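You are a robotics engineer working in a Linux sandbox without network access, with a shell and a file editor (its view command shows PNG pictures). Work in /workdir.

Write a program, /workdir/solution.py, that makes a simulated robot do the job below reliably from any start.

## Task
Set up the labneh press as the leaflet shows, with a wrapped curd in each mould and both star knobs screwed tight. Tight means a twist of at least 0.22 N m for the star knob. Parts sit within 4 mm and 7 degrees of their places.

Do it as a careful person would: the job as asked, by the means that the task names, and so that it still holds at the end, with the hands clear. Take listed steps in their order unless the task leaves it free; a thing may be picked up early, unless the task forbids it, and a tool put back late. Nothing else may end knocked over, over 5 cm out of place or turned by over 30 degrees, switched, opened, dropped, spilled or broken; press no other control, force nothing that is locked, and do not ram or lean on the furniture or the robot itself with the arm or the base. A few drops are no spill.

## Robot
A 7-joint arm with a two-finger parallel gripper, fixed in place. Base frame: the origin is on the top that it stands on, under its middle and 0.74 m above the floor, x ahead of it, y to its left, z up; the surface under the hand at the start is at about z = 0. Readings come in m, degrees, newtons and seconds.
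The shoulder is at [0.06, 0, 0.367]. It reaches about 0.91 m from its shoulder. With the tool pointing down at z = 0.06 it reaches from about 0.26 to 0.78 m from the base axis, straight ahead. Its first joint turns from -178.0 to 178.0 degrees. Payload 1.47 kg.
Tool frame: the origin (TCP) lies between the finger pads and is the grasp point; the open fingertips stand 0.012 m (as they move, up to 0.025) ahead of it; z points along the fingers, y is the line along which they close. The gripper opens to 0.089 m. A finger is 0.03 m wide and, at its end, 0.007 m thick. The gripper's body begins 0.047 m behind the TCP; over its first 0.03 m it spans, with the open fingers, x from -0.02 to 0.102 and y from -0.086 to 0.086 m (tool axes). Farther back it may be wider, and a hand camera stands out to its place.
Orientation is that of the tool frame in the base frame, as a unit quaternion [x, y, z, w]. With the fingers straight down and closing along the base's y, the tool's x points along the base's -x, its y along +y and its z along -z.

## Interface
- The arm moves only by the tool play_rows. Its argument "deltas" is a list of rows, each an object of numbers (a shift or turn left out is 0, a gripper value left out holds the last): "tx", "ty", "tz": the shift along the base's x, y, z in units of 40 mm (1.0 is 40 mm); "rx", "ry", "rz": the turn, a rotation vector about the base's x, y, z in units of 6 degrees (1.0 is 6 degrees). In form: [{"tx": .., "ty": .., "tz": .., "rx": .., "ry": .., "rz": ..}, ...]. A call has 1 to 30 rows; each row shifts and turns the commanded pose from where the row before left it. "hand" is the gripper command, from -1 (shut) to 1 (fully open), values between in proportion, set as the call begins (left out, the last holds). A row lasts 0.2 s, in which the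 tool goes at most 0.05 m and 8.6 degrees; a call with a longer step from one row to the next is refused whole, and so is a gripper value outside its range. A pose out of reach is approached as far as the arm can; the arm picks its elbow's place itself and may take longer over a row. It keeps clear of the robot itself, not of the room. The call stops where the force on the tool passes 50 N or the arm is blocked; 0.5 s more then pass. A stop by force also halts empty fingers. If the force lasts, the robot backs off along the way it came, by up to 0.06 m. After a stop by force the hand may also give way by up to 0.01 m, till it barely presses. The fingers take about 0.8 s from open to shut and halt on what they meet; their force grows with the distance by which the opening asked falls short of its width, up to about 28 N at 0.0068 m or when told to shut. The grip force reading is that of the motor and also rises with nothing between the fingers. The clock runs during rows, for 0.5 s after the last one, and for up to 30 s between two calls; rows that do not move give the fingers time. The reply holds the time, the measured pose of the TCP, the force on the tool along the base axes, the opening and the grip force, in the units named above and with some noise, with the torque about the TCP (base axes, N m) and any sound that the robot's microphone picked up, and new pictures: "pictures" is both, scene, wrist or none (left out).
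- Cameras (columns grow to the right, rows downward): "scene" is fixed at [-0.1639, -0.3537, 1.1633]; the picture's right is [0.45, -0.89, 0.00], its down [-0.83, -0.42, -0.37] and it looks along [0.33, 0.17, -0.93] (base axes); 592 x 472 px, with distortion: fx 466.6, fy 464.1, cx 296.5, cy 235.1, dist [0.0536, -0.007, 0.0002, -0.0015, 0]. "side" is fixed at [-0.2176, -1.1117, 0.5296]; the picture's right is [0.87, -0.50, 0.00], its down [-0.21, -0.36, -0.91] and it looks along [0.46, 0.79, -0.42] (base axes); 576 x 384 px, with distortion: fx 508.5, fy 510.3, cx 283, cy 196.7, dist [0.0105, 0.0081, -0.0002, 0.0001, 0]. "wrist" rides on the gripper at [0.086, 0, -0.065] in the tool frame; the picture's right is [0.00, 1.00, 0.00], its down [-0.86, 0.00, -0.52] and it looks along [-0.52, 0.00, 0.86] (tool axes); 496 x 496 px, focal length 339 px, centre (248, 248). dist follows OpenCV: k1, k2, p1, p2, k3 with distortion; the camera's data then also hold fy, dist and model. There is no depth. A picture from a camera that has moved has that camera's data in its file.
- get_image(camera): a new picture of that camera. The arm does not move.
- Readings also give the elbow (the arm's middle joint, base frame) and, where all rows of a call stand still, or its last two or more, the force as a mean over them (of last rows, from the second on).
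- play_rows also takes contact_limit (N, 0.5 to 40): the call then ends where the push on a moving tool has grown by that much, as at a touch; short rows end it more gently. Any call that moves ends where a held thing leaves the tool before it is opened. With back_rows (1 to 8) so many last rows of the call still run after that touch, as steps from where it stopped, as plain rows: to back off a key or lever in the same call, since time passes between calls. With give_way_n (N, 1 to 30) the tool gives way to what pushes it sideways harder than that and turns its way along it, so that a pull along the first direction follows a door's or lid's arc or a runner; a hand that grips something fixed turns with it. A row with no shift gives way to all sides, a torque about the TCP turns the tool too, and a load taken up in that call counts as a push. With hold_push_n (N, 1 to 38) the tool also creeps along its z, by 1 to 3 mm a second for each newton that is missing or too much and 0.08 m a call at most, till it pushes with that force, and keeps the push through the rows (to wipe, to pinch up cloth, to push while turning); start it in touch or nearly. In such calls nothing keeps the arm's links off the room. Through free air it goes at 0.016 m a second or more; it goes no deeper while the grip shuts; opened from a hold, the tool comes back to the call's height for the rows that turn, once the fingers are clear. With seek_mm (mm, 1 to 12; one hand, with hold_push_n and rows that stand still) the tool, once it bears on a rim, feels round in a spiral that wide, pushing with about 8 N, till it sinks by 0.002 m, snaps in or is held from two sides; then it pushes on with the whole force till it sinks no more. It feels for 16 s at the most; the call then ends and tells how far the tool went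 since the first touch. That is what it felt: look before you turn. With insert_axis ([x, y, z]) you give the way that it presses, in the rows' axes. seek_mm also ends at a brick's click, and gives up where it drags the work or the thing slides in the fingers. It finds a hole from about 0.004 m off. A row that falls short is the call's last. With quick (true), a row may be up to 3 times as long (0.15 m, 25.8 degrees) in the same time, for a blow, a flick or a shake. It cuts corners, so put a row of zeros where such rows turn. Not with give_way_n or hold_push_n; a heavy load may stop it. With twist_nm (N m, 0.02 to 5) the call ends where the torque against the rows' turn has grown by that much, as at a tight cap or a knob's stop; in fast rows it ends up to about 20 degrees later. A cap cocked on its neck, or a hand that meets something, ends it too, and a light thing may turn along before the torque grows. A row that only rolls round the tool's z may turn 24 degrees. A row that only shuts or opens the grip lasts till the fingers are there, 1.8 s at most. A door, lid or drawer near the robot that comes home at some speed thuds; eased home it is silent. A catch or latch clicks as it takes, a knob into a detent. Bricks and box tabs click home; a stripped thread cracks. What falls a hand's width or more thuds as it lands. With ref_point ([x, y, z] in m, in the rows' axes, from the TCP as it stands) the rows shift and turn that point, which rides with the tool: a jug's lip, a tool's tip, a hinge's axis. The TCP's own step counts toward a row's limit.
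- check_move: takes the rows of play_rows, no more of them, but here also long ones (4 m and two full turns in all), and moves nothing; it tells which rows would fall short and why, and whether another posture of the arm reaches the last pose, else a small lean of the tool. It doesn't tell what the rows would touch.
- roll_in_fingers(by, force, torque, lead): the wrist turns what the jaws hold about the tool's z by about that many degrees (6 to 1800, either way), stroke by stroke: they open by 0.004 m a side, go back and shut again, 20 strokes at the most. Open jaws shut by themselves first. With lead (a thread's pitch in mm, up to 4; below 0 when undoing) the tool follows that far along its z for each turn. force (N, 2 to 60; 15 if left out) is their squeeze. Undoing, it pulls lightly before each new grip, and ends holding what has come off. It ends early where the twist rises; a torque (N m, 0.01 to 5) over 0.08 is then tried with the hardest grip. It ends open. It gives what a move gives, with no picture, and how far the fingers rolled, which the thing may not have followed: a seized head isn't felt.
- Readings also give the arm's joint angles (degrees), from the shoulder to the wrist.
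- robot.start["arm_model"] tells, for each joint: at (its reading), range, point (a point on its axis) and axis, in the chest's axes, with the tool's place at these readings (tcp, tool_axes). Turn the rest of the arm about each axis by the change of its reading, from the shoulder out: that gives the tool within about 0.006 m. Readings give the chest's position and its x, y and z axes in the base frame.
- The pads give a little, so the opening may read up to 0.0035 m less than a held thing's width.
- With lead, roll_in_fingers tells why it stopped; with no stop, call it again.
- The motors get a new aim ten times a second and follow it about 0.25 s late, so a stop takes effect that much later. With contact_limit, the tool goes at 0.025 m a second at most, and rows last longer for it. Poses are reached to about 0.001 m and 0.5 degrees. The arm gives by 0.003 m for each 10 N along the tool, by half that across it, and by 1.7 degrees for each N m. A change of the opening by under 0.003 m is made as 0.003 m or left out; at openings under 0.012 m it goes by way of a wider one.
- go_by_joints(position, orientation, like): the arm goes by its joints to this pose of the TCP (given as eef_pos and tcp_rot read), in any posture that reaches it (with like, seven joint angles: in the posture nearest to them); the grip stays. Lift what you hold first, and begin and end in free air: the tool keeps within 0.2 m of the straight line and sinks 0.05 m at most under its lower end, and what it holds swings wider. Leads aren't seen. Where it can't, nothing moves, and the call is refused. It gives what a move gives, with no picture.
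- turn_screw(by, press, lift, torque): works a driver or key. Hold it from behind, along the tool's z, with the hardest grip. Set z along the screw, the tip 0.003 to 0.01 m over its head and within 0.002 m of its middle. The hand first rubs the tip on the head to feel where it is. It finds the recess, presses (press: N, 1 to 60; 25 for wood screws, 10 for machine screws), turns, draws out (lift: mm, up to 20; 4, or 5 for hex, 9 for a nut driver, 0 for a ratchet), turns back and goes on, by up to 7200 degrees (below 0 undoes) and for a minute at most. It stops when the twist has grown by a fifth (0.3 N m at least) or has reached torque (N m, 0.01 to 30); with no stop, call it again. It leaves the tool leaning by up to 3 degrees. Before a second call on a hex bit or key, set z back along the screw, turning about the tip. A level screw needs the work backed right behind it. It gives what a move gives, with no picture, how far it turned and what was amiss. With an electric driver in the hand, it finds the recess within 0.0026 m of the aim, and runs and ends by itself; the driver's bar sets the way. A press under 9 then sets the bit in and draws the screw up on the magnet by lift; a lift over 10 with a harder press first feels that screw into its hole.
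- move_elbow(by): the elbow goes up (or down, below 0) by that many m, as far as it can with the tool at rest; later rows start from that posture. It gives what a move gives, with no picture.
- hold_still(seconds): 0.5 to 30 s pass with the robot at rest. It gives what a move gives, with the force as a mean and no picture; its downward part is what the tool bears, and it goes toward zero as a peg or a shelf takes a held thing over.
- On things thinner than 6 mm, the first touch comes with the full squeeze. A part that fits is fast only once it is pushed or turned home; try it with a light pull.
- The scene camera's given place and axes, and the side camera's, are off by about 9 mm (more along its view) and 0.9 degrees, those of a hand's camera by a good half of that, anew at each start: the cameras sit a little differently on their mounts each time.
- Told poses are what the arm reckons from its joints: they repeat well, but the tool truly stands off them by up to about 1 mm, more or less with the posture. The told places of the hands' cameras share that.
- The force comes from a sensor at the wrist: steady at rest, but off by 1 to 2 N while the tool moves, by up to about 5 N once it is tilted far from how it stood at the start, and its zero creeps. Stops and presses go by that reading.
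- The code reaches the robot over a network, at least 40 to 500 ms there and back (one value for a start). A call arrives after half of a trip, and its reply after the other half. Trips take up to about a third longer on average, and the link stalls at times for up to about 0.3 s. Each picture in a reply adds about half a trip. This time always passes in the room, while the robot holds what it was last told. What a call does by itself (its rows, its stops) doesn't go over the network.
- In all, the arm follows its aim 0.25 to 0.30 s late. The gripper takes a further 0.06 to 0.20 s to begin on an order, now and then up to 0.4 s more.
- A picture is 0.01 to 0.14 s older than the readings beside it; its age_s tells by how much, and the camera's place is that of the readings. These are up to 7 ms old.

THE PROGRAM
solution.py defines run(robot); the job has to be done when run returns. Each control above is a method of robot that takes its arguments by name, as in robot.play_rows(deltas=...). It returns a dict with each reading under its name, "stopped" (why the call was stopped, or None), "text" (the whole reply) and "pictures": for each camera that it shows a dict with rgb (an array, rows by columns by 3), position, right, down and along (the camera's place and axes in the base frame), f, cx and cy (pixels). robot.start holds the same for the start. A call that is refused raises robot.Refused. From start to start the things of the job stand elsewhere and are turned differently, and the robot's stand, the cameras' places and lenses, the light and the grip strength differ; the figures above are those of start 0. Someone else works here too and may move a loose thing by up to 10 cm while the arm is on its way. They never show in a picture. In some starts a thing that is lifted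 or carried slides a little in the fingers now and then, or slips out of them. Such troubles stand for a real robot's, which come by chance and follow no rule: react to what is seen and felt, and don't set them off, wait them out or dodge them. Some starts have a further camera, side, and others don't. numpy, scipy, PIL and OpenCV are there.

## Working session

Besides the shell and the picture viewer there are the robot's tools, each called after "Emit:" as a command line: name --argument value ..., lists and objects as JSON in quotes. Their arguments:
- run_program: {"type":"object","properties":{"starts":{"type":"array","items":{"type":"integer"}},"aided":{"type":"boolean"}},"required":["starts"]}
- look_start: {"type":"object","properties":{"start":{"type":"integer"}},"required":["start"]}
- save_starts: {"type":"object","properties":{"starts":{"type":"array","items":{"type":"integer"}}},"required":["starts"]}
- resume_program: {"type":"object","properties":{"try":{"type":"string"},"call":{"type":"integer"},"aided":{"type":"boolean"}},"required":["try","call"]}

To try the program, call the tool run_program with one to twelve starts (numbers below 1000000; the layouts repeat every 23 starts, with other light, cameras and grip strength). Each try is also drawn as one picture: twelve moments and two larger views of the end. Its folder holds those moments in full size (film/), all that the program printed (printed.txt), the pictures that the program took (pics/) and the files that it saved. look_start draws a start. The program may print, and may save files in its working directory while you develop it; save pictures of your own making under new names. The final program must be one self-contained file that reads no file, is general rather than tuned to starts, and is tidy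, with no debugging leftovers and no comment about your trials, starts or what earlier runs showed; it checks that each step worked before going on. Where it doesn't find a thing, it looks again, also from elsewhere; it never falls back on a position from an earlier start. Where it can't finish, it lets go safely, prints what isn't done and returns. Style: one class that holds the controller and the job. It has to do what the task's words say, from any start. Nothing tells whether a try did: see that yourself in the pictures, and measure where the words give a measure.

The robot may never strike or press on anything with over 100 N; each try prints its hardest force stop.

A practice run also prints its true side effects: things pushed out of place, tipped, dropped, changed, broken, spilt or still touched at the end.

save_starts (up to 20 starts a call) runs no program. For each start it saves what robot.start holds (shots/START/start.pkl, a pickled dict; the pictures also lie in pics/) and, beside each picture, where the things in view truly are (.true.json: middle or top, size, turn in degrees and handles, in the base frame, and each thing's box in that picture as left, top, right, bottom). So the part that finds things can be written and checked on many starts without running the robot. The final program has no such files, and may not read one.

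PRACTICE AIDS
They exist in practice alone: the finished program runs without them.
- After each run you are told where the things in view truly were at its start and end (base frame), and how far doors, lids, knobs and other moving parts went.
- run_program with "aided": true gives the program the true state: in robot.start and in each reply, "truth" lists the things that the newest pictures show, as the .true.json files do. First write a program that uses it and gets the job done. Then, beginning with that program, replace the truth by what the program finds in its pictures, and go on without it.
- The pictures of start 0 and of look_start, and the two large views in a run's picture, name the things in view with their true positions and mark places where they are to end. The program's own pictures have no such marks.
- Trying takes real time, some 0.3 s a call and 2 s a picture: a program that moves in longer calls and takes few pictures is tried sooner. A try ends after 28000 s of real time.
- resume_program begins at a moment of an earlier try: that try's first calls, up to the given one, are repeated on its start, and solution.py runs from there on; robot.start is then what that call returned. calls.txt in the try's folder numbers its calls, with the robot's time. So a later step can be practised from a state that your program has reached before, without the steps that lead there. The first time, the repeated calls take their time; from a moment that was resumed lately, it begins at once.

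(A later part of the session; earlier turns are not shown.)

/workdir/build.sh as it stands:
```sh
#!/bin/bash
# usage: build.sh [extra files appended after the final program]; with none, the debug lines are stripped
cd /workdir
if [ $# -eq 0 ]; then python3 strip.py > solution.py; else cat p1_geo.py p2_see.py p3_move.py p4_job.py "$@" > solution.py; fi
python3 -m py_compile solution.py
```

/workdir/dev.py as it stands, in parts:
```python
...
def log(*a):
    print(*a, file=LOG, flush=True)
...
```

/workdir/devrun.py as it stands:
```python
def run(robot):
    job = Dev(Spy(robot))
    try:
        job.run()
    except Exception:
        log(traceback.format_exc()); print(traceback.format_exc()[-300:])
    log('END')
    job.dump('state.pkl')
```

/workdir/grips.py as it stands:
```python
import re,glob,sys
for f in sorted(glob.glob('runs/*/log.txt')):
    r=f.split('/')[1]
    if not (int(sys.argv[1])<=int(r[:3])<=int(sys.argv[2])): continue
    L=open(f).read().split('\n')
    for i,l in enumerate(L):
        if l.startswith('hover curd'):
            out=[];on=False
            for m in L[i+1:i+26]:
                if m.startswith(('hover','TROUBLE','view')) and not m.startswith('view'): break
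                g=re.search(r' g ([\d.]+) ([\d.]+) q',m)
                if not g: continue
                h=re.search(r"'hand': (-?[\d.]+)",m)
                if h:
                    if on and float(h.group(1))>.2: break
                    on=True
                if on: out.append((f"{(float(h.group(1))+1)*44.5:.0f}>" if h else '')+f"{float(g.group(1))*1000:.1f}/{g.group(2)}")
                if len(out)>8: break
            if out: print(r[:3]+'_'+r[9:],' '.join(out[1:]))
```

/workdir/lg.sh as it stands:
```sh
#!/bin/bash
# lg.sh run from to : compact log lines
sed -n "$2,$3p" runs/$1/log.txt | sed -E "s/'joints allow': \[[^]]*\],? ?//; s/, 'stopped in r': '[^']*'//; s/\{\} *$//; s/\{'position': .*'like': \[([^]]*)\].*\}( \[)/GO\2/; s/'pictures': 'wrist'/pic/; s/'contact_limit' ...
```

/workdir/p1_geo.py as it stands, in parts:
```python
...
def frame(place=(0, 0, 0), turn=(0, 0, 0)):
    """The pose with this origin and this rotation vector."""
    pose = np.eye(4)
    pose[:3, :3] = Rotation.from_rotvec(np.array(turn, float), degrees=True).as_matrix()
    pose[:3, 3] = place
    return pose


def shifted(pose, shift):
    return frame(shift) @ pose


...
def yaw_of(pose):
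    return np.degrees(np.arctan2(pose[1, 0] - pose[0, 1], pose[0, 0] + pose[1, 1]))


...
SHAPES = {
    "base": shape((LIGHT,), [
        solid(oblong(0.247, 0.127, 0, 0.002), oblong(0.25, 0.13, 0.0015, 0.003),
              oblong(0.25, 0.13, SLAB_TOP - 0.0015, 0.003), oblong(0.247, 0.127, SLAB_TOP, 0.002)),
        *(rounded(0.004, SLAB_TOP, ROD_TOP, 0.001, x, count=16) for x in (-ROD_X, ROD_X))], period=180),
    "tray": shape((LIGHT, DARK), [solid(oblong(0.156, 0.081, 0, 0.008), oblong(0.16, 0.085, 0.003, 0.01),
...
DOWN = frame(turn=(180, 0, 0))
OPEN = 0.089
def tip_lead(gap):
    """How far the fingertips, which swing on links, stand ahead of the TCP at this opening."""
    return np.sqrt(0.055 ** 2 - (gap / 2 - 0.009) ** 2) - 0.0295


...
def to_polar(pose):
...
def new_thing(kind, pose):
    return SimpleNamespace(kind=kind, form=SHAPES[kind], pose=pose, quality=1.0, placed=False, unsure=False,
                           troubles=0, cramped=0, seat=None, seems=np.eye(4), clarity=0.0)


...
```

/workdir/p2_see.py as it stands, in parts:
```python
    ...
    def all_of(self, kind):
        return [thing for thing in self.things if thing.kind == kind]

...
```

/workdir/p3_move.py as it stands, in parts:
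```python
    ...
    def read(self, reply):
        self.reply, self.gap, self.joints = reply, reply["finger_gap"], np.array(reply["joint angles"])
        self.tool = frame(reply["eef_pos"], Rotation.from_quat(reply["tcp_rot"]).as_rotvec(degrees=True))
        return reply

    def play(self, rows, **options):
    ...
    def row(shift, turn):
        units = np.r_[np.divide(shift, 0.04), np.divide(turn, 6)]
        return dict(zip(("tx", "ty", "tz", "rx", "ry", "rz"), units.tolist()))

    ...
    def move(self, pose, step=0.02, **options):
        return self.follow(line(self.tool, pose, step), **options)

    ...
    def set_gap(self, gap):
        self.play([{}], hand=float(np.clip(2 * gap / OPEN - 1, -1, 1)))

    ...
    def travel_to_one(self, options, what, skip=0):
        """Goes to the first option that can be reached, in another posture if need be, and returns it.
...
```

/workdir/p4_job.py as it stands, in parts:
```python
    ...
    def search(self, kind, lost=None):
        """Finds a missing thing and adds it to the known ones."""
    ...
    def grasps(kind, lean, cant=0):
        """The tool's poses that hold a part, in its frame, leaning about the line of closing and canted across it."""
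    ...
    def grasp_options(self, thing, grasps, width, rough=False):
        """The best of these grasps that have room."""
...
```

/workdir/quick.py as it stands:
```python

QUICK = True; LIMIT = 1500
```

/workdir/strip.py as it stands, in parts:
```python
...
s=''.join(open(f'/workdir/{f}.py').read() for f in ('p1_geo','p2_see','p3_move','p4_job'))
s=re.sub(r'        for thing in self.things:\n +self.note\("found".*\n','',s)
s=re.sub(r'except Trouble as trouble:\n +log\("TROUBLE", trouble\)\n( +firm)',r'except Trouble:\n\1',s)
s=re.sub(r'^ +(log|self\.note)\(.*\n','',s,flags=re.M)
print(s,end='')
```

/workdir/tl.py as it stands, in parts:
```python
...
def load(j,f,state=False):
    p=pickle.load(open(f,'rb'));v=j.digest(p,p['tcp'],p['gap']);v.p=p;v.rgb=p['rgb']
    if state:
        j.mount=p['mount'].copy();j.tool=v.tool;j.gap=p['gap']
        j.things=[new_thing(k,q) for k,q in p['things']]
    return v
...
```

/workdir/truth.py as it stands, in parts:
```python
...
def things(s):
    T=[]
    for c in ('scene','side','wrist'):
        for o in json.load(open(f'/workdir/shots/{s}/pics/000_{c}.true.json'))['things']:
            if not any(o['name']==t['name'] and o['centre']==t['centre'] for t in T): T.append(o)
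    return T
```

```bash
cd /workdir && python3 grips.py 26 32 2>&1 | tail -70
```

```text
026_57 48>48.3/0.2 45>45.1/1.7 42>42.2/3.3 42.2/3.0 42.2/3.3 42.2/3.1 42.2/2.9 42.2/3.1
026_57 48>48.0/0.0 45>44.5/1.3 42>42.2/2.3 42.2/2.6 42.2/2.0 42.2/2.2 42.2/2.3 42.2/2.7
026_57 48>48.3/0.2 45>44.8/1.6 42>41.9/3.2 41.9/2.6 41.9/2.7 41.9/2.6 41.9/2.3 41.9/2.7
026_60 48>48.1/0.2 45>45.5/0.5 42>43.3/2.2 42.9/1.9 42.9/2.4 42.9/2.6 42.9/2.3 42.9/2.1
026_60 48>48.8/0.1 45>45.5/1.9 45.5/1.6 45.1/0.6 45.1/1.1 45.1/1.3 45.1/1.5 45.1/0.8
026_60 48>48.5/0.8 45>45.1/2.1 45.1/1.4 45.1/1.1 45.1/1.0 45.1/0.8 45.1/1.3 45.1/1.5
027_35 48>48.4/0.0 45>44.8/1.6 42>42.8/2.4 42.8/2.8 42.8/2.7 42.8/1.7 41.6/0.0
027_35 48>48.1/0.3 45>45.5/1.5 42>42.5/2.9 42.5/3.1 42.5/2.6 42.5/2.1 42.5/2.5 42.5/2.6
027_35 48>48.4/0.3 45>44.8/0.7 42>42.8/2.9 43.2/2.7 42.8/2.2 42.8/1.8 42.8/2.1 42.8/2.3
027_39 48>48.0/0.4 45>44.8/2.2 44.8/0.9 44.8/1.7 44.8/1.4 44.8/1.6 44.8/0.8 44.8/0.9
027_39 48>48.4/0.0 45>45.2/1.2 42>42.0/2.4 42.4/3.3 42.0/2.8 42.0/2.8 42.0/2.5 42.0/3.0
027_39 48>48.0/0.3 45>44.8/1.1 42>42.8/2.4 42.8/2.8 42.8/2.3 42.8/2.4 42.8/2.1 42.8/2.3
027_49 48>48.3/0.3 45>45.6/0.9 42>42.4/2.6 42.4/2.2 42.4/2.0 42.4/1.7 42.4/2.2 42.4/2.3
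027_49 48>48.3/0.1 45>45.6/0.9 42>42.9/2.8 42.9/2.1 42.9/2.2 42.9/2.4 42.9/2.3 42.9/2.1
027_49 48>48.9/0.1 45>45.1/0.9 42>43.2/2.3 43.2/2.5 43.2/2.5 43.2/2.0 43.2/2.0 43.2/1.8
027_54 48>48.3/0.1 45>45.2/1.8 42>42.5/2.4 42.5/3.1 42.5/2.7 42.5/2.9 42.5/3.4 42.5/2.7
027_54 48>47.9/0.0 45>45.2/0.0 42>42.2/0.1 39>39.1/0.1 39.1/0.2
027_54 48>47.9/0.1 45>44.9/1.0 42>42.2/2.5 42.2/3.1 42.2/2.4 42.2/2.5 42.2/2.6 42.2/2.6
027_56 48>47.9/0.3 45>44.9/1.5 42>42.0/2.9 42.0/2.7 42.0/2.5 42.0/2.4 42.0/2.5 42.0/2.4
027_59 48>47.9/0.2 45>45.6/1.5 42>42.8/3.0 42.8/2.8 42.8/3.0 42.3/2.5 42.8/2.9 42.3/2.5
027_59 48>48.4/0.8 45>45.1/1.1 42>42.3/2.9 42.3/2.9 42.3/2.6 42.3/2.8 42.3/3.3 42.3/2.0
027_64 48>48.4/0.1 45>45.2/1.3 42>43.2/2.7 43.2/2.5 43.2/2.0 43.2/2.2 43.2/2.5 43.2/2.4
027_64 48>48.1/0.1 45>45.5/0.7 42>42.9/2.9 42.9/3.1 42.9/2.4 42.9/2.3 42.9/2.0 42.9/2.7
028_58 48>48.0/0.3 45>45.6/1.7 42>42.9/3.0 42.9/2.9 42.9/2.7 42.9/2.3 42.9/2.7 42.9/2.5
028_58 48>48.3/0.2 45>45.3/2.0 45.3/1.5 45.3/0.9 45.3/0.6
028_58 48>48.0/0.3 45>45.6/1.4 42>42.3/2.7 42.3/3.1 42.3/2.3 42.3/2.6 42.3/2.3 42.3/2.6
028_58 48>48.3/0.3 45>45.3/8.9 45.3/1.5 45.3/0.8 45.3/0.4
028_58 48>48.0/0.3 45>45.6/1.6 42>42.9/2.8 42.9/2.7 42.9/2.4 42.9/2.4 42.9/2.5 42.9/2.9
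028_61 48>48.0/0.5 45>44.8/1.4 42>42.4/3.4 42.4/3.4 42.0/3.4 42.0/3.1 42.0/3.0 42.0/2.7
028_61 48>48.0/0.2 45>44.8/2.1 44.8/1.9 44.8/1.1 44.8/1.3 44.8/1.8 44.8/1.5 44.8/1.6
028_63 48>48.0/0.3 45>45.6/1.7 42>42.9/3.2 42.9/2.5 42.9/2.7 42.9/2.5 42.9/2.8 42.9/2.4
028_63 48>48.3/0.3 45>45.3/1.5 42>43.2/2.7 43.2/2.2 43.2/1.9 43.2/2.3
028_63 48>48.0/0.5 45>45.3/0.3 42>42.3/2.9 42.3/2.7 42.3/2.5 42.3/2.3 42.3/2.2 42.3/2.4
028_63 48>48.0/0.1 45>45.6/0.6 42>42.3/3.0 42.3/2.7 42.3/2.1 42.3/2.0 42.3/2.3 42.3/2.2
028_65 48>48.0/0.8 45>44.9/2.0 44.9/1.4 44.9/1.5 44.4/1.6 44.4/1.0 44.4/1.5 44.4/0.7
028_65 48>48.4/0.1 45>44.9/1.1 42>42.0/3.1 42.0/2.5 42.0/3.4 42.0/2.6
028_65 48>48.8/0.1 45>53.7/1.7 42>42.0/3.5 42.0/3.0 42.0/3.7 42.0/3.1 42.0/2.1 42.0/3.1
028_66 48>48.8/0.0 45>45.2/1.2 42>42.4/3.2 42.4/3.2 42.4/2.3 42.4/2.9 42.4/2.9 42.4/2.4
028_66 48>48.4/0.1 45>45.2/8.1 46.0/3.9
028_66 48>48.0/0.2 45>45.2/0.9 42>42.4/3.0 42.4/2.1 42.4/2.2 42.4/2.4 42.4/2.2 42.4/1.1
028_67 48>48.4/0.0 45>45.6/1.2 42>42.8/2.6 42.4/2.4 42.4/0.0
028_67 48>48.0/0.1 45>45.6/0.8 42>42.8/2.3 42.8/3.0 42.8/2.6 42.8/2.7 42.4/2.4
028_67 48>48.4/0.1 45>38.4/1.9 45.1/0.4
032_147 48>48.4/0.3 45>44.5/1.9 44.5/2.2 44.5/1.3 43.9/0.4 43.9/0.9 43.9/1.5 43.9/1.2
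032_147 48>48.4/0.5 45>45.2/1.0 42>40.0/20.2 43.2/1.4 39>39.6/3.8 39.6/2.7 39.6/2.3 39.3/1.8
032_147 57.2/21.2 57.2/21.2
032_153 48>48.4/1.0 45>45.1/1.9 45.1/1.7 42>42.9/2.8 42.9/2.8 42.9/3.1 42.5/2.4 42.5/2.7
032_153 48>48.4/0.4 45>45.1/1.5 42>42.9/3.2 42.9/2.5 42.9/3.1 42.9/2.4 42.9/2.3 42.9/3.3
032_155 48>48.8/0.1 45>45.5/1.5 42>40.5/18.1 43.7/0.5 39>41.6/2.8 41.6/8.7 39.6/2.0 39.6/1.8
032_155 48>48.3/0.8 45>48.8/0.0 42>40.5/5.0 40.5/4.5 40.5/4.9 40.5/3.9 40.5/4.2 40.5/5.1
032_158 48>48.4/0.0 45>45.3/1.9 45.3/1.1 42>43.1/1.7 39>40.9/5.0 40.9/5.3 40.9/4.8 40.3/4.5
032_158 48>48.4/0.7 45>45.6/1.1 42>43.1/2.2 43.1/1.9 43.1/2.6 43.1/2.0 43.1/1.9 43.1/1.7
032_93 48>48.6/0.6 45>40.3/1.5 42>43.3/2.9 43.3/2.6 43.3/3.4 42.9/2.3 42.9/2.5 42.9/3.0
032_93 48>48.6/0.4 45>54.7/0.2 42>40.7/16.2 44.1/4.5 51.3/0.7
032_93 48>48.3/0.1 45>44.5/1.3 42>40.3/16.2 42.9/0.9 39>38.0/0.0 35.3/12.5
032_93 68.8/0.1
032_93 55.1/6.4 55.1/5.9
032_93 48>49.0/1.1 45>45.6/1.9 45.6/1.7 42>42.2/0.1 39>38.4/0.2 38.4/0.0 38.4/0.2
032_93 68.4/0.1
032_93 54.0/4.9 54.0/5.5
032_93 48>48.3/0.5 45>45.6/0.6 42>42.2/0.9 39>39.5/0.7 39.5/1.0 39.1/0.0 39.1/0.0 39.1/0.1
032_93 57.4/21.4 57.4/21.1
032_94 48>48.4/0.1 45>44.9/1.8 42>42.8/3.3 42.8/3.0 42.8/2.9 42.8/2.7 42.8/2.3 42.8/2.8
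032_94 48>48.8/0.1 45>45.2/1.1 42>42.4/3.8 42.4/2.5 42.4/2.3 42.0/2.5 42.0/2.8 42.0/2.9
032_98 48>48.8/0.4 45>45.3/1.8 42>42.3/2.7 42.3/3.1 42.3/3.3 42.3/3.2 42.3/2.8 42.3/2.3
032_98 48>48.1/0.0 45>45.3/0.0 42>42.1/0.0 39>38.0/0.1 38.0/0.1 38.0/0.0
032_98 48>48.1/1.0 45>45.5/1.3 42>42.8/2.5 42.8/2.5 42.8/2.9 42.3/2.8 42.3/2.5 42.3/3.2
032_99 48>48.8/0.2 45>45.6/2.1 45.1/2.0 45.1/1.9 45.1/1.1 45.1/0.8 45.1/1.3 45.1/1.3
032_99 48>48.0/0.0 45>45.1/0.1 42>42.0/0.0 39>39.1/0.0 39.1/0.1 39.1/0.0
032_99 48>48.0/0.0 45>45.6/1.1 42>42.8/3.1 42.8/2.6 42.8/2.6 42.8/2.1 42.8/2.3 42.8/2.8
```

```bash
cd /workdir && for r in 032_start155 032_start147; do n=$(grep -n '^hover curd' runs/$r/log.txt | cut -d: -f1); for k in $n; do echo "--- $r $k"; ./lg.sh $r $k $((k+17)) 200; done; done 2>&1 | head -120
```

```text
--- 032_start155 253
hover curd [ 0.4549 -0.4775 -0. ] yaw 0.0 tilt 0.0 q 0.63 err [ 0.9 0.5 -0. ] true tilt 0 yaw -178.0
 #198 t364 play4 [0.455 -0.4777 0.1025] F [-0.1 0.2 0.0] g 0.0697 0.1 q [-50 45 -1 90 1 45 -6] 
 #199 t368 play15 {cl: 6} [0.455 -0.4775 0.0473] F [0.0 0.1 0.0] g 0.0697 0.1 q [-50 52 -1 88 1 40 -6] 
 #200 t369 play1 {hand 0.15} [0.455 -0.4775 0.0473] F [0.2 0.0 -0.1] g 0.0515 0.1 q [-50 52 -1 88 1 40 -6] 
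 #201 t371 play1 {hand 0.08} [0.455 -0.4775 0.0472] F [-0.2 -0.1 0.0] g 0.0488 0.1 q [-50 52 -1 88 1 40 -6] 
 #202 t372 play1 {hand 0.01} [0.455 -0.4776 0.0477] F [0.0 -0.1 0.4] g 0.0455 1.5 q [-50 52 -1 88 1 40 -6] 
 #203 t373 play1 {hand -0.05} [0.4549 -0.4778 0.0485] F [-1.0 1.1 2.4] g 0.0405 18.1 q [-50 52 -1 88 1 40 -6] 
 #204 t374 play1 [0.4547 -0.4776 0.0468] F [0.0 0.0 0.0] g 0.0437 0.5 q [-50 52 -1 88 1 40 -6] {'stopped': 'stopped in row 1: the held thing left the tool; the commanded pose is '}
 #205 t376 play1 {hand -0.13} [0.4549 -0.4775 0.0461] F [-0.2 0.0 0.1] g 0.0416 2.8 q [-50 52 -1 88 1 40 -6] {'stopped': 'stopped in row 1: the held thing left the tool; the commanded pose is '}
 #206 t377 play1 [0.455 -0.4775 0.0464] F [-0.1 0.5 0.3] g 0.0416 8.7 q [-50 52 -1 88 1 40 -6] {'stopped': 'stopped in row 1: the held thing left the tool; the commanded pose is '}
 #207 t378 play1 {pic} [0.455 -0.4775 0.0465] F [-0.1 0.2 0.3] g 0.0396 2.0 q [-50 52 -1 88 1 40 -6] 
view 41
held curd [ 0.4552 -0.4775 -0.0004] yaw -0.1 tilt 0.3 q 0.91 err [ 0.1 1.5 -0.4] true tilt 0 yaw -178.0
 bias [ 0.25 0.04 -0.39] [-0. 0.36 0.02]
 #208 t381 play13 {cl: 8.3} [0.4546 -0.4774 0.0915] F [0.1 0.1 -1.0] g 0.0396 1.8 q [-50 47 -1 89 1 44 -6] 
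 #210 t386 play18 [0.1183 -0.2451 0.1507] F [0.1 0.2 -0.8] g 0.0396 1.7 q [-66 -22 -13 172 -10 30 13] 
 #211 t387 play1 {pic} [0.1183 -0.2451 0.1507] F [0.1 -0.1 -0.8] g 0.0396 1.9 q [-66 -22 -13 172 -10 30 13] 
view 42
--- 032_start155 291
hover curd [ 0.407 -0.216 0. ] yaw 0.0 tilt 0.0 q 0.66 err [0. 0. 0.] true tilt 0 yaw 81.0
 #221 t405 play4 [0.4061 -0.2154 0.1031] F [0.1 0.1 0.0] g 0.0681 0.2 q [-34 15 2 142 -2 23 -1] 
 #222 t408 play15 {cl: 6} [0.408 -0.2156 0.0468] F [0.0 0.2 -0.1] g 0.0681 0.0 q [-34 26 2 140 -2 14 -1] 
 #223 t410 play1 {hand 0.15} [0.408 -0.2156 0.0468] F [0.0 0.2 0.0] g 0.0513 0.0 q [-34 26 2 140 -2 14 -1] 
 #224 t411 play1 {hand 0.08} [0.408 -0.2157 0.0468] F [-0.3 -0.1 0.2] g 0.0483 0.8 q [-34 26 2 140 -2 14 -1] 
 #225 t412 play1 {hand 0.01} [0.4071 -0.2154 0.0466] F [-0.1 0.0 -0.1] g 0.0488 0.0 q [-34 26 2 140 -2 13 0] {'stopped': 'stopped in row 1: the held thing left the tool; the commanded pose is '}
 #226 t414 play1 {hand -0.05} [0.4071 -0.2156 0.0478] F [-0.4 0.2 2.4] g 0.0405 5.0 q [-34 26 2 140 -2 14 -1] 
 #227 t414 play1 [0.4071 -0.2155 0.0478] F [-0.2 0.0 2.5] g 0.0405 4.5 q [-34 26 2 140 -2 14 -1] 
 #228 t415 play1 {pic} [0.4071 -0.2155 0.0478] F [-0.3 0.0 2.6] g 0.0405 4.9 q [-34 26 2 140 -2 14 -1] 
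view 45
held curd [ 0.4048 -0.214 -0.0014] yaw -0.1 tilt 3.6 q 0.68 err [-1.2 1.2 -1.4] true tilt 0 yaw 80.0
 bias [-2.02 0.16 2.39] [ 0. -3.84 0. ]
 #229 t419 play13 {cl: 10.6} [0.4068 -0.2156 0.0918] F [-0.2 0.1 -0.7] g 0.0405 3.9 q [-34 17 2 142 -1 20 -1] 
 #231 t423 play14 [0.129 -0.3206 0.1507] F [0.3 0.2 -0.7] g 0.0405 4.2 q [-57 -6 -22 158 -5 28 9] 
 #232 t424 play1 {pic} [0.129 -0.3206 0.1507] F [0.0 0.0 -0.6] g 0.0405 5.1 q [-57 -6 -22 158 -5 28 9] 
view 46
 supports 0.71 0.72 0.72
held curd [ 0.1286 -0.3193 0.1038] yaw -52.8 tilt 1.4 q 0.72 err [0.7 1.2 0.8] true tilt 1 yaw 28.0
--- 032_start147 258
hover curd [ 0.6361 -0.0258 -0. ] yaw 0.0 tilt 0.0 q 0.65 err [ 0.1 0.2 -0. ] true tilt 0 yaw 125.0
 #177 t362 play4 [0.6358 -0.0265 0.1022] F [0.1 -0.4 0.5] g 0.0699 0.1 q [21 42 -27 101 26 43 -19] 
 #178 t366 play14 {cl: 6} [0.6363 -0.0246 0.047] F [-0.1 -0.1 0.3] g 0.0699 0.1 q [20 49 -24 99 31 38 -22] 
 #179 t367 play1 {hand 0.15} [0.6363 -0.0246 0.047] F [-0.2 -0.1 0.1] g 0.0512 0.1 q [20 49 -24 99 31 38 -22] 
 #180 t369 play1 {hand 0.08} [0.6363 -0.0247 0.0472] F [0.1 -0.7 0.6] g 0.0484 0.3 q [20 49 -24 99 31 38 -22] 
 #181 t370 play1 {hand 0.01} [0.6364 -0.0246 0.0475] F [-0.4 0.1 1.2] g 0.0445 1.9 q [20 49 -24 99 31 38 -22] 
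 #182 t371 play1 [0.6364 -0.0246 0.0475] F [0.1 0.3 1.0] g 0.0445 2.2 q [20 49 -24 99 31 38 -22] 
 #183 t372 play1 {pic} [0.6364 -0.0246 0.0475] F [-0.2 0.4 1.0] g 0.0445 1.3 q [20 49 -24 99 31 38 -22] 
view 48
held curd [ 0.6344 -0.0245 -0.0012] yaw 0.1 tilt 1.3 q 0.91 err [-1.2 0.4 -1.2] true tilt 0 yaw 125.0
 bias [-1.76 -0. 1.69] [-0. -1.34 -0.01]
 #184 t376 play13 {cl: 9.0} [0.6365 -0.0246 0.0916] F [-0.1 -0.5 -0.7] g 0.0439 0.4 q [21 44 -27 101 28 42 -20] 
 #186 t382 play22 [0.228 0.1838 0.1519] F [-0.1 -0.3 -0.6] g 0.0439 0.9 q [60 -23 -16 173 -13 30 -2] 
 #187 t383 play1 {pic} [0.228 0.1838 0.1518] F [0.1 -0.2 -0.6] g 0.0439 1.5 q [60 -23 -16 173 -13 30 -2] 
view 49
 supports 0.85 0.92 0.92
held curd [0.2277 0.1832 0.1046] yaw 57.5 tilt 0.7 q 0.92 err [-0.2 0.4 0.6] true tilt 0 yaw -178.0
 slide [-0.35 0.04 0.21] [ 0. -0.7 -0. ]
--- 032_start147 301
hover curd [ 0.3928 -0.2388 -0. ] yaw -0.0 tilt 0.0 q 0.67 err [-0.2 0.2 -0. ] true tilt 0 yaw 108.0
 #207 t416 play4 [0.3925 -0.239 0.1027] F [-0.3 -0.3 0.3] g 0.068 0.1 q [-34 16 -2 142 1 23 -7] 
 #208 t420 play15 {cl: 6} [0.3932 -0.2391 0.0471] F [0.3 -0.1 0.4] g 0.068 0.1 q [-34 26 -1 140 2 14 -8] 
 #209 t421 play1 {hand 0.15} [0.3931 -0.2392 0.0471] F [0.1 -0.3 0.5] g 0.0512 0.1 q [-35 26 0 140 3 14 -8] 
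 #210 t422 play1 {hand 0.08} [0.3931 -0.2392 0.0471] F [-0.1 -0.3 0.6] g 0.0484 0.5 q [-35 26 0 140 3 14 -8] 
 #211 t424 play1 {hand 0.01} [0.3929 -0.2391 0.0469] F [0.1 -0.4 -0.4] g 0.0452 1.0 q [-35 26 0 140 3 14 -8] {'stopped': 'stopped in row 1: the held thing left the tool; the commanded pose is '}
 #212 t425 play1 {hand -0.05} [0.3929 -0.2391 0.0475] F [-0.1 -0.1 0.4] g 0.04 20.2 q [-35 26 0 140 3 14 -8] 
 #213 t426 play1 [0.3928 -0.2388 0.0467] F [-0.1 -0.4 0.3] g 0.0432 1.4 q [-35 26 0 140 3 14 -8] {'stopped': 'stopped in row 1: the held thing left the tool; the commanded pose is '}
 #214 t428 play1 {hand -0.13} [0.3926 -0.2386 0.0468] F [-0.3 0.0 1.4] g 0.0396 3.8 q [-35 26 0 140 3 14 -8] {'stopped': 'stopped in row 1: the held thing left the tool; the commanded pose is '}
 #215 t429 play1 [0.3926 -0.2386 0.0468] F [-0.3 -0.1 1.6] g 0.0396 2.7 q [-35 26 0 140 3 14 -8] 
 #216 t430 play1 {pic} [0.3926 -0.2386 0.0468] F [0.0 -0.3 1.9] g 0.0396 2.3 q [-35 26 0 140 3 14 -8] 
view 52
held curd [ 0.3921 -0.238 -0.0004] yaw 0.1 tilt 0.5 q 0.87 err [-1. 0.9 -0.4] true tilt 0 yaw 108.0
 bias [-0.34 0.09 0.05] [ 0. -0.02 0.03]
 #217 t434 play13 {cl: 9.9} [0.3926 -0.239 0.0909] F [0.0 -0.2 -0.6] g 0.0393 1.8 q [-34 18 -1 141 2 21 -8] 
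 #219 t442 play25 [0.2638 0.1169 0.1512] F [0.2 0.0 -0.4] g 0.0396 2.6 q [11 -28 26 175 22 32 -12] 
 #220 t442 play1 {pic} [0.2638 0.1169 0.1513] F [0.2 -0.2 -0.5] g 0.0396 2.0 q [11 -28 26 175 22 32 -12] 
view 53
--- 032_start147 378
hover curd [0.2606 0.114 0.0307] yaw 57.4 tilt 13.9 q 0.39 err [-0.4 -0.2 -2.9] true tilt 0 yaw 162.0
 #265 t528 play4 [0.2602 0.138 0.13] F [-0.1 0.0 -0.1] g 0.0688 0.0 q [32 -11 10 167 -16 34 -32] 
 #266 t532 play14 {cl: 6} [0.2597 0.1258 0.0762] F [-0.3 -0.2 -0.1] g 0.0688 0.1 q [27 4 8 166 -34 21 -21] 
 #267 t533 play1 {hand 0.15} [0.2604 0.1262 0.0766] F [-0.2 0.0 0.1] g 0.0572 21.2 q [27 4 8 166 -34 22 -21] 
 #268 t534 play1 [0.2604 0.1262 0.0766] F [-0.2 -0.2 0.0] g 0.0572 21.2 q [27 4 8 166 -34 22 -21] 
 #269 t535 play1 {pic} [0.2605 0.1262 0.0766] F [-0.4 0.0 0.0] g 0.0572 21.2 q [27 4 8 166 -34 22 -21] 
view 65
held curd [0.2599 0.1129 0.0293] yaw 57.7 tilt 14.0 q 0.36 err [ 1. -1.3 -4.3] true tilt 0 yaw 162.0
 bias [-1.17 -0.42 2.07] [ 0. -0.25 -0.01]
 #270 t537 play1 {hand 0.55} [0.2605 0.1262 0.0765] F [-0.1 -0.2 -0.1] g 0.0692 0.1 q [27 4 8 166 -34 22 -21] 
TROUBLE the curd is not in the fingers
 truth [([0.259 0.119 0.053] 0) ([0.227 0.185 0.053] 0)] tool [0.2605 0.1262 0.0765]
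 #272 t538 play4 [0.2605 0.1262 0.0765] F [-0.1 -0.1 -0.1] g 0.0692 0.1 q [27 4 8 166 -34 22 -21] 
 #273 t542 play16 {cl: 12} [0.2596 0.1262 0.1359] F [-0.1 -0.4 -0.2] g 0.0692 0.1 q [31 -14 8 168 -15 36 -36] 
 #274 check row 17 (row 17: joint 2 4 at its end (1 is at the shoulder); short by 0.011 m and 0.0 degrees; another posture of the arm reaches the last pose)
 #275 check row 21 (row 21: joint 2 4 at its end (1 is at the shoulder); short by 0.012 m and 0.0 degrees; another posture of the arm reaches the last pose)
 #277 t549 play23 [0.3343 0.093 0.2806] F [-0.1 0.0 0.4] g 0.0692 0.0 q [8 -34 10 155 7 59 43] 
 #278 t550 play1 {pic} [0.3343 0.093 0.2806] F [0.0 -0.2 0.3] g 0.0692 0.1 q [8 -34 10 155 7 59 43] 
```

```bash
cd /workdir && cat > grips2.py <<'EOF'
import re,glob,sys,collections
C=collections.Counter(); N=collections.Counter()
for f in sorted(glob.glob('runs/*/log.txt')):
    r=f.split('/')[1]
    if not (int(sys.argv[1])<=int(r[:3])<=int(sys.argv[2])): continue
    L=open(f).read().split('\n')
    for i,l in enumerate(L):
        if l.startswith('hover curd'):
            out=[];bad=False
            for m in L[i+1:i+16]:
                if m.startswith(('hover','TROUBLE','held')): break
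                g=re.search(r'\] F \[([^]]*)\] g ([\d.]+) ([\d.]+) q',m); h=re.search(r"'hand': (-?[\d.]+)",m)
                if not g or not h: continue
                c=round((float(h.group(1))+1)*44.5)
                if c>52: continue
                gap=float(g.group(2))*1000; F=float(g.group(3)); left='left the' in m
                b=left or abs(gap-c-.5)>1.6 or F>6
                N[c]+=1; C[c]+=b and not bad; bad|=b
                out.append(f"{c}>{gap:.1f}/{F} Fz{g.group(1).split(',')[2]}"+'L'*left)
            if bad: print(r,re.sub(r' +',' ',l)[11:110],'|',' '.join(out[1:]))
print(N,C)
EOF
python3 grips2.py 18 32
```

```text
025_start44 [ 0.3721 -0.3224 0. ] yaw 30.0 tilt 0.0 q 0.59 err [-0.9 -0.4 0. ] true tilt 0 yaw 43.0 | 48>48.4/0.6 Fz 0.3 45>45.6/0.8 Fz 0.6 42>42.8/2.8 Fz 0.7
026_start45 [ 0.4436 -0.3643 0. ] yaw 0.0 tilt 0.0 q 0.69 err [-0.4 0.7 0. ] true tilt 0 yaw -175.0 | 48>48.5/0.4 Fz -0.3 45>45.6/1.2 Fz -1.0L 42>42.8/3.3 Fz 0.4
026_start45 [ 0.3507 -0.7074 -0. ] yaw 0.0 tilt 0.0 q 0.89 err [ 0.7 0.6 -0. ] true tilt 0 yaw -129.0 | 48>48.5/0.1 Fz 0.0 45>40.5/0.1 Fz 0.1 42>43.1/2.6 Fz -0.2
026_start50 [ 0.3423 -0.4754 0.0082] yaw 0.0 tilt 0.0 q 0.73 err [-0.7 -0.4 0.2] true tilt 0 yaw -121.0 | 48>48.4/0.7 Fz 0.3 45>44.8/1.8 Fz 0.9 42>46.0/8.8 Fz 0.7L
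026_start51 [ 0.1552 -0.62 -0. ] yaw 0.0 tilt 0.0 q 0.63 err [ 1.2 0. -0. ] true tilt 0 yaw -92.0 | 48>48.7/0.6 Fz 0.0 45>45.9/2.9 Fz 0.3L
028_start58 [ 0.3218 -0.3111 -0. ] yaw 0.5 tilt 0.0 q 0.65 err [-0.2 -0.1 -0. ] true tilt 0 yaw -72.0 | 48>48.3/0.3 Fz 0.4 45>45.3/8.9 Fz 0.1
028_start65 [ 0.4173 -0.2724 -0. ] yaw -0.2 tilt 0.0 q 0.64 err [ 0.3 -0.4 -0. ] true tilt 0 yaw -139.0 | 48>48.8/0.1 Fz 0.1 45>53.7/1.7 Fz 0.3L 42>42.0/3.5 Fz 1.1
028_start66 [ 0.2408 -0.6452 0. ] yaw 0.0 tilt 0.0 q 0.72 err [ 0.8 -0.2 0. ] true tilt 0 yaw -107.0 | 48>48.4/0.1 Fz 0.4 45>45.2/8.1 Fz 0.1
028_start67 [ 0.2278 -0.1665 -0. ] yaw 0.0 tilt 0.0 q 0.52 err [-0.2 0.5 -0. ] true tilt 0 yaw -168.0 | 48>48.4/0.1 Fz 0.0 45>38.4/1.9 Fz 0.7
032_start147 [ 0.3928 -0.2388 -0. ] yaw -0.0 tilt 0.0 q 0.67 err [-0.2 0.2 -0. ] true tilt 0 yaw 108.0 | 48>48.4/0.5 Fz 0.6 45>45.2/1.0 Fz -0.4L 42>40.0/20.2 Fz 0.4 39>39.6/3.8 Fz 1.4L
032_start147 [0.2606 0.114 0.0307] yaw 57.4 tilt 13.9 q 0.39 err [-0.4 -0.2 -2.9] true tilt 0 yaw 162.0 | 
032_start155 [ 0.4549 -0.4775 -0. ] yaw 0.0 tilt 0.0 q 0.63 err [ 0.9 0.5 -0. ] true tilt 0 yaw -178.0 | 48>48.8/0.1 Fz 0.0 45>45.5/1.5 Fz 0.4 42>40.5/18.1 Fz 2.4 39>41.6/2.8 Fz 0.1L
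032_start155 [ 0.407 -0.216 0. ] yaw 0.0 tilt 0.0 q 0.66 err [0. 0. 0.] true tilt 0 yaw 81.0 | 48>48.3/0.8 Fz 0.2 45>48.8/0.0 Fz -0.1L 42>40.5/5.0 Fz 2.4
032_start93 [ 0.3363 -0.0218 -0. ] yaw -0.0 tilt 0.0 q 0.63 err [ 0.3 0.2 -0. ] true tilt 0 yaw -67.0 | 48>48.6/0.6 Fz 0.3 45>40.3/1.5 Fz 0.1 42>43.3/2.9 Fz 1.4
032_start93 [ 0.3319 -0.4337 0.0076] yaw -2.8 tilt 20.6 q 0.58 err [-0.1 -0.7 0.4] true tilt 22 yaw -129.0 | 48>48.6/0.4 Fz 0.5 45>54.7/0.2 Fz 0.4 42>40.7/16.2 Fz 1.4
032_start93 [ 0.5025 -0.2356 -0. ] yaw 30.0 tilt 0.0 q 0.46 err [ 0.5 0.4 -0. ] true tilt 0 yaw -94.0 | 48>48.3/0.1 Fz 0.5 45>44.5/1.3 Fz 1.3 42>40.3/16.2 Fz 2.6 39>38.0/0.0 Fz 0.3
032_start93 [ 0.1807 -0.2423 0.0542] yaw 28.9 tilt 17.3 q 0.36 err [ -6.2 -85.3 20.2] true tilt 0 yaw -118.0 | 
032_start93 [ 0.185 -0.2398 0.0551] yaw 23.9 tilt 18.6 q 0.13 err [-10.2 -74.3 21.1] true tilt 0 yaw -118.0 | 48>49.0/1.1 Fz 2.2 45>45.6/1.9 Fz 3.7L 42>42.2/0.1 Fz 0.4 39>38.4/0.2 Fz 0.4
032_start93 [ 0.1826 -0.2415 0.0544] yaw 66.5 tilt 14.2 q 0.35 err [-10.9 -75.6 20.8] true tilt 0 yaw -118.0 | 
Counter({52: 115, 48: 111, 45: 111, 42: 91, 39: 9}) Counter({45: 12, 52: 4, 42: 3, 48: 0, 39: 0})
```

```bash
cd /workdir && ls shots/1/ shots/1/pics; python3 -c "
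import json
d=json.load(open('shots/1/pics/000_scene.true.json'))
T=d['things'] if isinstance(d,dict) else d
for o in T: print({k:v for k,v in o.items() if k not in('box',)})
" | cut -c1-260; ls runs/032_start93 | grep -v 'pkl\|jpg'; grep -h -i 'broken' runs/032_start*/*.txt | head
```

```text
shots/1/:
pics
start.pkl

shots/1/pics:
000_scene.json
000_scene.png
000_scene.true.json
000_side.json
000_side.png
000_side.true.json
000_wrist.json
000_wrist.png
000_wrist.true.json
{'name': 'press base', 'centre': [0.187, -0.199, 0.072], 'size': [0.25, 0.13, 0.145], 'yaw': -96.0, 'tilt': 0, 'foot_top_z': [0.0, 0.145]}
{'name': 'whey tray', 'centre': [0.214, 0.09, 0.01], 'size': [0.16, 0.085, 0.02], 'yaw': -93.0, 'tilt': 0, 'foot_top_z': [0.0, 0.02]}
{'name': 'press bar', 'centre': [0.302, 0.269, 0.009], 'size': [0.24, 0.03, 0.018], 'yaw': -91.0, 'tilt': 0, 'foot_top_z': [0.0, 0.018]}
{'name': 'cheese mould', 'centre': [0.201, 0.423, 0.028], 'size': [0.058, 0.058, 0.056], 'yaw': -165.0, 'tilt': 0, 'foot_top_z': [0.0, 0.056]}
{'name': 'wrapped curd', 'centre': [0.336, -0.022, 0.02], 'size': [0.049, 0.049, 0.04], 'yaw': -67.0, 'tilt': 0, 'foot_top_z': [0.0, 0.04]}
{'name': 'wooden plunger', 'centre': [0.309, 0.079, 0.017], 'size': [0.05, 0.05, 0.034], 'yaw': -163.0, 'tilt': 0, 'foot_top_z': [0.0, 0.034]}
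{'name': 'thrust collar', 'centre': [0.3, -0.178, 0.005], 'size': [0.022, 0.022, 0.01], 'yaw': 166.0, 'tilt': 0, 'foot_top_z': [0.0, 0.01]}
{'name': 'cheese mould', 'centre': [0.401, 0.145, 0.028], 'size': [0.058, 0.058, 0.056], 'yaw': -26.0, 'tilt': 0, 'foot_top_z': [0.0, 0.056]}
{'name': 'wrapped curd', 'centre': [0.333, -0.44, 0.026], 'size': [0.049, 0.049, 0.04], 'yaw': -129.0, 'tilt': 22, 'foot_top_z': [-0.005, 0.058]}
{'name': 'wooden plunger', 'centre': [0.454, -0.004, 0.017], 'size': [0.05, 0.05, 0.034], 'yaw': -169.0, 'tilt': 0, 'foot_top_z': [0.0, 0.034]}
{'name': 'thrust collar', 'centre': [0.389, -0.132, 0.005], 'size': [0.022, 0.022, 0.01], 'yaw': -56.0, 'tilt': 0, 'foot_top_z': [0.0, 0.01]}
{'name': 'star knob', 'centre': [0.22, -0.552, 0.011], 'size': [0.036, 0.036, 0.022], 'yaw': 32.0, 'tilt': 0, 'foot_top_z': [0.0, 0.022]}
{'name': 'star knob', 'centre': [0.091, -0.461, 0.011], 'size': [0.036, 0.036, 0.022], 'yaw': -10.0, 'tilt': 0, 'foot_top_z': [0.0, 0.022]}
{'name': 'press leaflet', 'centre': [0.565, 0.362, 0.133], 'size': [0.42, 0.193, 0.265], 'yaw': -92.0, 'tilt': 0, 'foot_top_z': [0.0, 0.265]}
calls.txt
film
film.png
log.txt
pics
printed.txt
solution.py
```

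```bash
cd /workdir && cat > x_grip.py <<'EOF'
LIMIT = 700; QUICK = True
class Dev(Dev):
    def tr(s, T): return T['things'] if isinstance(T, dict) else T
    def assemble(s):
        T = s.tr(s.robot.start['truth']); rng = np.random.default_rng(int(time.time() * 1000) % 100000)
        for o in T:
            k = next((k for k in SHAPES if k in o['name']), None)
            if k: s.things.append(new_thing(k, frame((*o['centre'][:2], 0), (0, 0, o['yaw'])))); s.things[-1].tilt = o['tilt']
        c = min((t for t in s.all_of('curd') if t.tilt < 2), key=lambda t: abs(to_polar(t.pose)[0] - .45))
        op = s.travel_to_one(s.grasp_options(c, s.grasps('curd', 0), .0485), 'curd')
        yaw0 = yaw_of(op.pose @ DOWN); s.set_gap(.062); xy = c.pose[:2, 3]; odd = False
        for n in range(400):
            if s.reply['clock'] > 560: break
            if n % 5 == 0 or odd:
                r = s.play([{}], pictures='wrist')
                o = min((o for o in s.tr(r['truth']) if 'curd' in o['name']), key=lambda o: np.hypot(*(o['centre'][:2] - xy)))
                xy = np.array(o['centre'][:2])
                if o['tilt'] > 5: log('TIPPED'); break
            tip, last, up = rng.choice((.012, .018, .024, .029)), rng.choice((.0467, .0451)), rng.choice((0, .001))
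            yaw = yaw0 + rng.uniform(-10, 10); off = rng.normal(0, .0006, 2)
            tool = frame((*(xy + off), tip + tip_lead(.0485)), (0, 0, yaw)) @ DOWN
            s.move(tool, .01)
            seq = [last + .0032] if last > .046 else [.0515, .0483]
            R = []
            for g in seq: s.set_gap(g); R.append((g, s.reply))
            s.play([s.row((0, 0, up), (0, 0, 0))] + [{}] * 3 if up else [{}], hand=2 * last / OPEN - 1); R.append((last, s.reply))
            s.play([{}]); R.append((last, s.reply))
            odd = any(r['stopped'] or abs(r['finger_gap'] - g - .0003) > .0015 or r['grip_force'] > 3.5 for g, r in R)
            log('X', tip, last, up, int(odd), round(yaw, 1), (off * 1000).round(1), ' '.join(f"{r['finger_gap']*1000:.1f}/{r['grip_force']}/{r['force'][2]}" + 'L' * bool(r['stopped']) for g, r in R))
            s.read(s.robot.play_rows(deltas=[{}], hand=2 * .058 / OPEN - 1))
        s.set_gap(.07); s.move(shifted(s.tool, (0, 0, .1)))
EOF
./build.sh quick.py dev.py x_grip.py devrun.py
```

```text
(no output)
```

Emit:
run_program --starts '[93,155,147,67]' --aided true

```text
start 93: the program ran to its end; ended at 571 s after 450 calls; force stops 0; side effects: none; picture: runs/033_start93/film.png
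truly, at the start (base frame, m): press base middle [0.187, -0.199, 0.072], turned -96.0 degrees; whey tray middle [0.214, 0.09, 0.01], turned -93.0 degrees; press bar middle [0.302, 0.269, 0.009], turned -91.0 degrees; cheese mould middle [0.201, 0.423, 0.028], turned -165.0 degrees; wrapped curd middle [0.336, -0.022, 0.02], turned -67.0 degrees; wooden plunger middle [0.309, 0.079, 0.017], turned -163.0 degrees; thrust collar middle [0.3, -0.178, 0.005], turned 166.0 degrees; cheese mould middle [0.401, 0.145, 0.028], turned -26.0 degrees; wrapped curd middle [0.333, -0.44, 0.026], turned -129.0 degrees; wooden plunger middle [0.454, -0.004, 0.017], turned -169.0 degrees; thrust collar middle [0.389, -0.132, 0.005], turned -56.0 degrees; star knob middle [0.22, -0.552, 0.011], turned 32.0 degrees; star knob middle [0.091, -0.461, 0.011], turned -10.0 degrees; slate board middle [0.36, -0.354, 0.004], turned -84.0 degrees
truly, at the end (base frame, m): press base middle [0.187, -0.199, 0.072], turned -96.0 degrees; whey tray middle [0.214, 0.09, 0.01], turned -93.0 degrees; press bar middle [0.302, 0.269, 0.009], turned -91.0 degrees; cheese mould middle [0.201, 0.423, 0.028], turned -165.0 degrees; wrapped curd middle [0.334, -0.023, 0.02], turned -67.0 degrees; wooden plunger middle [0.309, 0.079, 0.017], turned -163.0 degrees; thrust collar middle [0.3, -0.178, 0.005], turned 166.0 degrees; cheese mould middle [0.401, 0.145, 0.028], turned -26.0 degrees; wrapped curd middle [0.333, -0.44, 0.026], turned -129.0 degrees; wooden plunger middle [0.454, -0.004, 0.017], turned -169.0 degrees; thrust collar middle [0.389, -0.132, 0.005], turned -56.0 degrees; star knob middle [0.22, -0.552, 0.011], turned 32.0 degrees; star knob middle [0.091, -0.461, 0.011], turned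 -10.0 degrees; slate board middle [0.36, -0.354, 0.004], turned -84.0 degrees

start 155: the program ran to its end; ended at 573 s after 453 calls; force stops 0; side effects: none; picture: runs/033_start155/film.png
truly, at the start (base frame, m): press base middle [0.123, -0.283, 0.072], turned 97.0 degrees; whey tray middle [0.203, 0.108, 0.01], turned -82.0 degrees; press bar middle [0.323, 0.183, 0.009], turned -87.0 degrees; cheese mould middle [0.137, 0.257, 0.028], turned -75.0 degrees; wrapped curd middle [0.454, -0.478, 0.02], turned -178.0 degrees; wooden plunger middle [0.37, 0.006, 0.017], turned -82.0 degrees; thrust collar middle [0.237, -0.502, 0.005], turned 72.0 degrees; cheese mould middle [0.456, -0.079, 0.028], turned 91.0 degrees; wrapped curd middle [0.407, -0.216, 0.02], turned 81.0 degrees; wooden plunger middle [0.394, 0.203, 0.017], turned -104.0 degrees; thrust collar middle [0.272, -0.234, 0.005], turned 123.0 degrees; star knob middle [0.28, -0.6, 0.011], turned -133.0 degrees; star knob middle [0.161, -0.574, 0.011], turned -164.0 degrees; slate board middle [0.35, -0.415, 0.004], turned -90.0 degrees
truly, at the end (base frame, m): press base middle [0.123, -0.283, 0.072], turned 97.0 degrees; whey tray middle [0.203, 0.108, 0.01], turned -82.0 degrees; press bar middle [0.323, 0.183, 0.009], turned -87.0 degrees; cheese mould middle [0.137, 0.257, 0.028], turned -75.0 degrees; wrapped curd middle [0.454, -0.478, 0.02], turned -178.0 degrees; wooden plunger middle [0.37, 0.006, 0.017], turned -82.0 degrees; thrust collar middle [0.237, -0.502, 0.005], turned 72.0 degrees; cheese mould middle [0.456, -0.079, 0.028], turned 91.0 degrees; wrapped curd middle [0.4, -0.223, 0.02], turned 78.0 degrees; wooden plunger middle [0.394,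 0.203, 0.017], turned -104.0 degrees; thrust collar middle [0.272, -0.234, 0.005], turned 123.0 degrees; star knob middle [0.28, -0.6, 0.011], turned -133.0 degrees; star knob middle [0.161, -0.574, 0.011], turned -164.0 degrees; slate board middle [0.35, -0.415, 0.004], turned -90.0 degrees

start 147: the program ran to its end; ended at 574 s after 426 calls; force stops 0; side effects: none; picture: runs/033_start147/film.png
truly, at the start (base frame, m): press base middle [0.244, 0.15, 0.072], turned -63.0 degrees; whey tray middle [0.483, 0.249, 0.01], turned -103.0 degrees; press bar middle [0.794, 0.345, 0.009], turned -127.0 degrees; cheese mould middle [0.642, 0.365, 0.028], turned -132.0 degrees; wrapped curd middle [0.393, -0.239, 0.02], turned 108.0 degrees; wooden plunger middle [0.831, 0.259, 0.017], turned 74.0 degrees; thrust collar middle [0.256, -0.206, 0.005], turned 63.0 degrees; cheese mould middle [0.612, 0.459, 0.028], turned -125.0 degrees; wrapped curd middle [0.636, -0.026, 0.02], turned 125.0 degrees; wooden plunger middle [0.697, 0.028, 0.017], turned -66.0 degrees; thrust collar middle [0.353, -0.021, 0.005], turned 107.0 degrees; star knob middle [0.517, -0.115, 0.011], turned -149.0 degrees; star knob middle [0.188, -0.079, 0.011], turned 152.0 degrees; slate board middle [0.378, -0.117, 0.004], turned -135.0 degrees
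truly, at the end (base frame, m): press base middle [0.244, 0.15, 0.072], turned -63.0 degrees; whey tray middle [0.483, 0.249, 0.01], turned -103.0 degrees; press bar middle [0.794, 0.345, 0.009], turned -127.0 degrees; cheese mould middle [0.642, 0.365, 0.028], turned -132.0 degrees; wrapped curd middle [0.255, -0.254, 0.02], turned 43.0 degrees; wooden plunger middle [0.831, 0.259, 0.017], turned 74.0 degrees; thrust collar middle [0.256, -0.206, 0.005], turned 63.0 degrees; cheese mould middle [0.612, 0.459, 0.028], turned -125.0 degrees; wrapped curd middle [0.636, -0.026, 0.02], turned 125.0 degrees; wooden plunger middle [0.697, 0.028, 0.017], turned -66.0 degrees; thrust collar middle [0.353, -0.021, 0.005], turned 107.0 degrees; star knob middle [0.517, -0.115, 0.011], turned -149.0 degrees; star knob middle [0.188, -0.079, 0.011], turned 152.0 degrees; slate board middle [0.378, -0.117, 0.004], turned -135.0 degrees; brass hopper middle [0.071, -0.502, 0.021], turned -135.0 degrees; cone burr middle [-0.01, -0.442, 0.012], turned -135.0 degrees

start 67: the program ran to its end; ended at 66 s after 37 calls; force stops 0; side effects: none; picture: runs/033_start67/film.png
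truly, at the start (base frame, m): press base middle [0.075, -0.336, 0.072], turned -3.0 degrees; whey tray middle [0.381, -0.329, 0.01], turned 0.0 degrees; press bar middle [0.305, 0.076, 0.009], turned -86.0 degrees; cheese mould middle [0.305, 0.278, 0.028], turned -53.0 degrees; wrapped curd middle [0.229, -0.166, 0.02], turned -170.0 degrees; wooden plunger middle [0.335, -0.098, 0.017], turned -25.0 degrees; thrust collar middle [0.457, -0.601, 0.005], turned 132.0 degrees; cheese mould middle [0.167, 0.009, 0.028], turned -81.0 degrees; wrapped curd middle [0.335, -0.733, 0.02], turned 13.0 degrees; wooden plunger middle [0.406, 0.164, 0.017], turned 93.0 degrees; thrust collar middle [0.247, -0.455, 0.005], turned 95.0 degrees; star knob middle [0.411, -0.737, 0.011], turned 97.0 degrees; star knob middle [0.091, -0.532, 0.011], turned 122.0 degrees; press leaflet middle [0.565, 0.137, 0.133], turned -93.0 degrees
truly, at the end (base frame, m): press base middle [0.075, -0.336, 0.072], turned -3.0 degrees; whey tray middle [0.381, -0.329, 0.01], turned 0.0 degrees; press bar middle [0.305, 0.076, 0.009], turned -86.0 degrees; cheese mould middle [0.305, 0.278, 0.028], turned -53.0 degrees; wrapped curd middle [0.174, -0.241, 0.019], turned -168.0 degrees; wooden plunger middle [0.335, -0.098, 0.017], turned -25.0 degrees; thrust collar middle [0.457, -0.601, 0.005], turned 132.0 degrees; cheese mould middle [0.167, 0.009, 0.028], turned -81.0 degrees; wrapped curd middle [0.335, -0.733, 0.02], turned 13.0 degrees; wooden plunger middle [0.406, 0.164, 0.017], turned 93.0 degrees; thrust collar middle [0.247, -0.455, 0.005], turned 95.0 degrees; star knob middle [0.411, -0.737, 0.011], turned 97.0 degrees; star knob middle [0.091, -0.532, 0.011], turned 122.0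 degrees; slate board middle [0.35, -0.515, 0.004], turned -90.0 degrees
```

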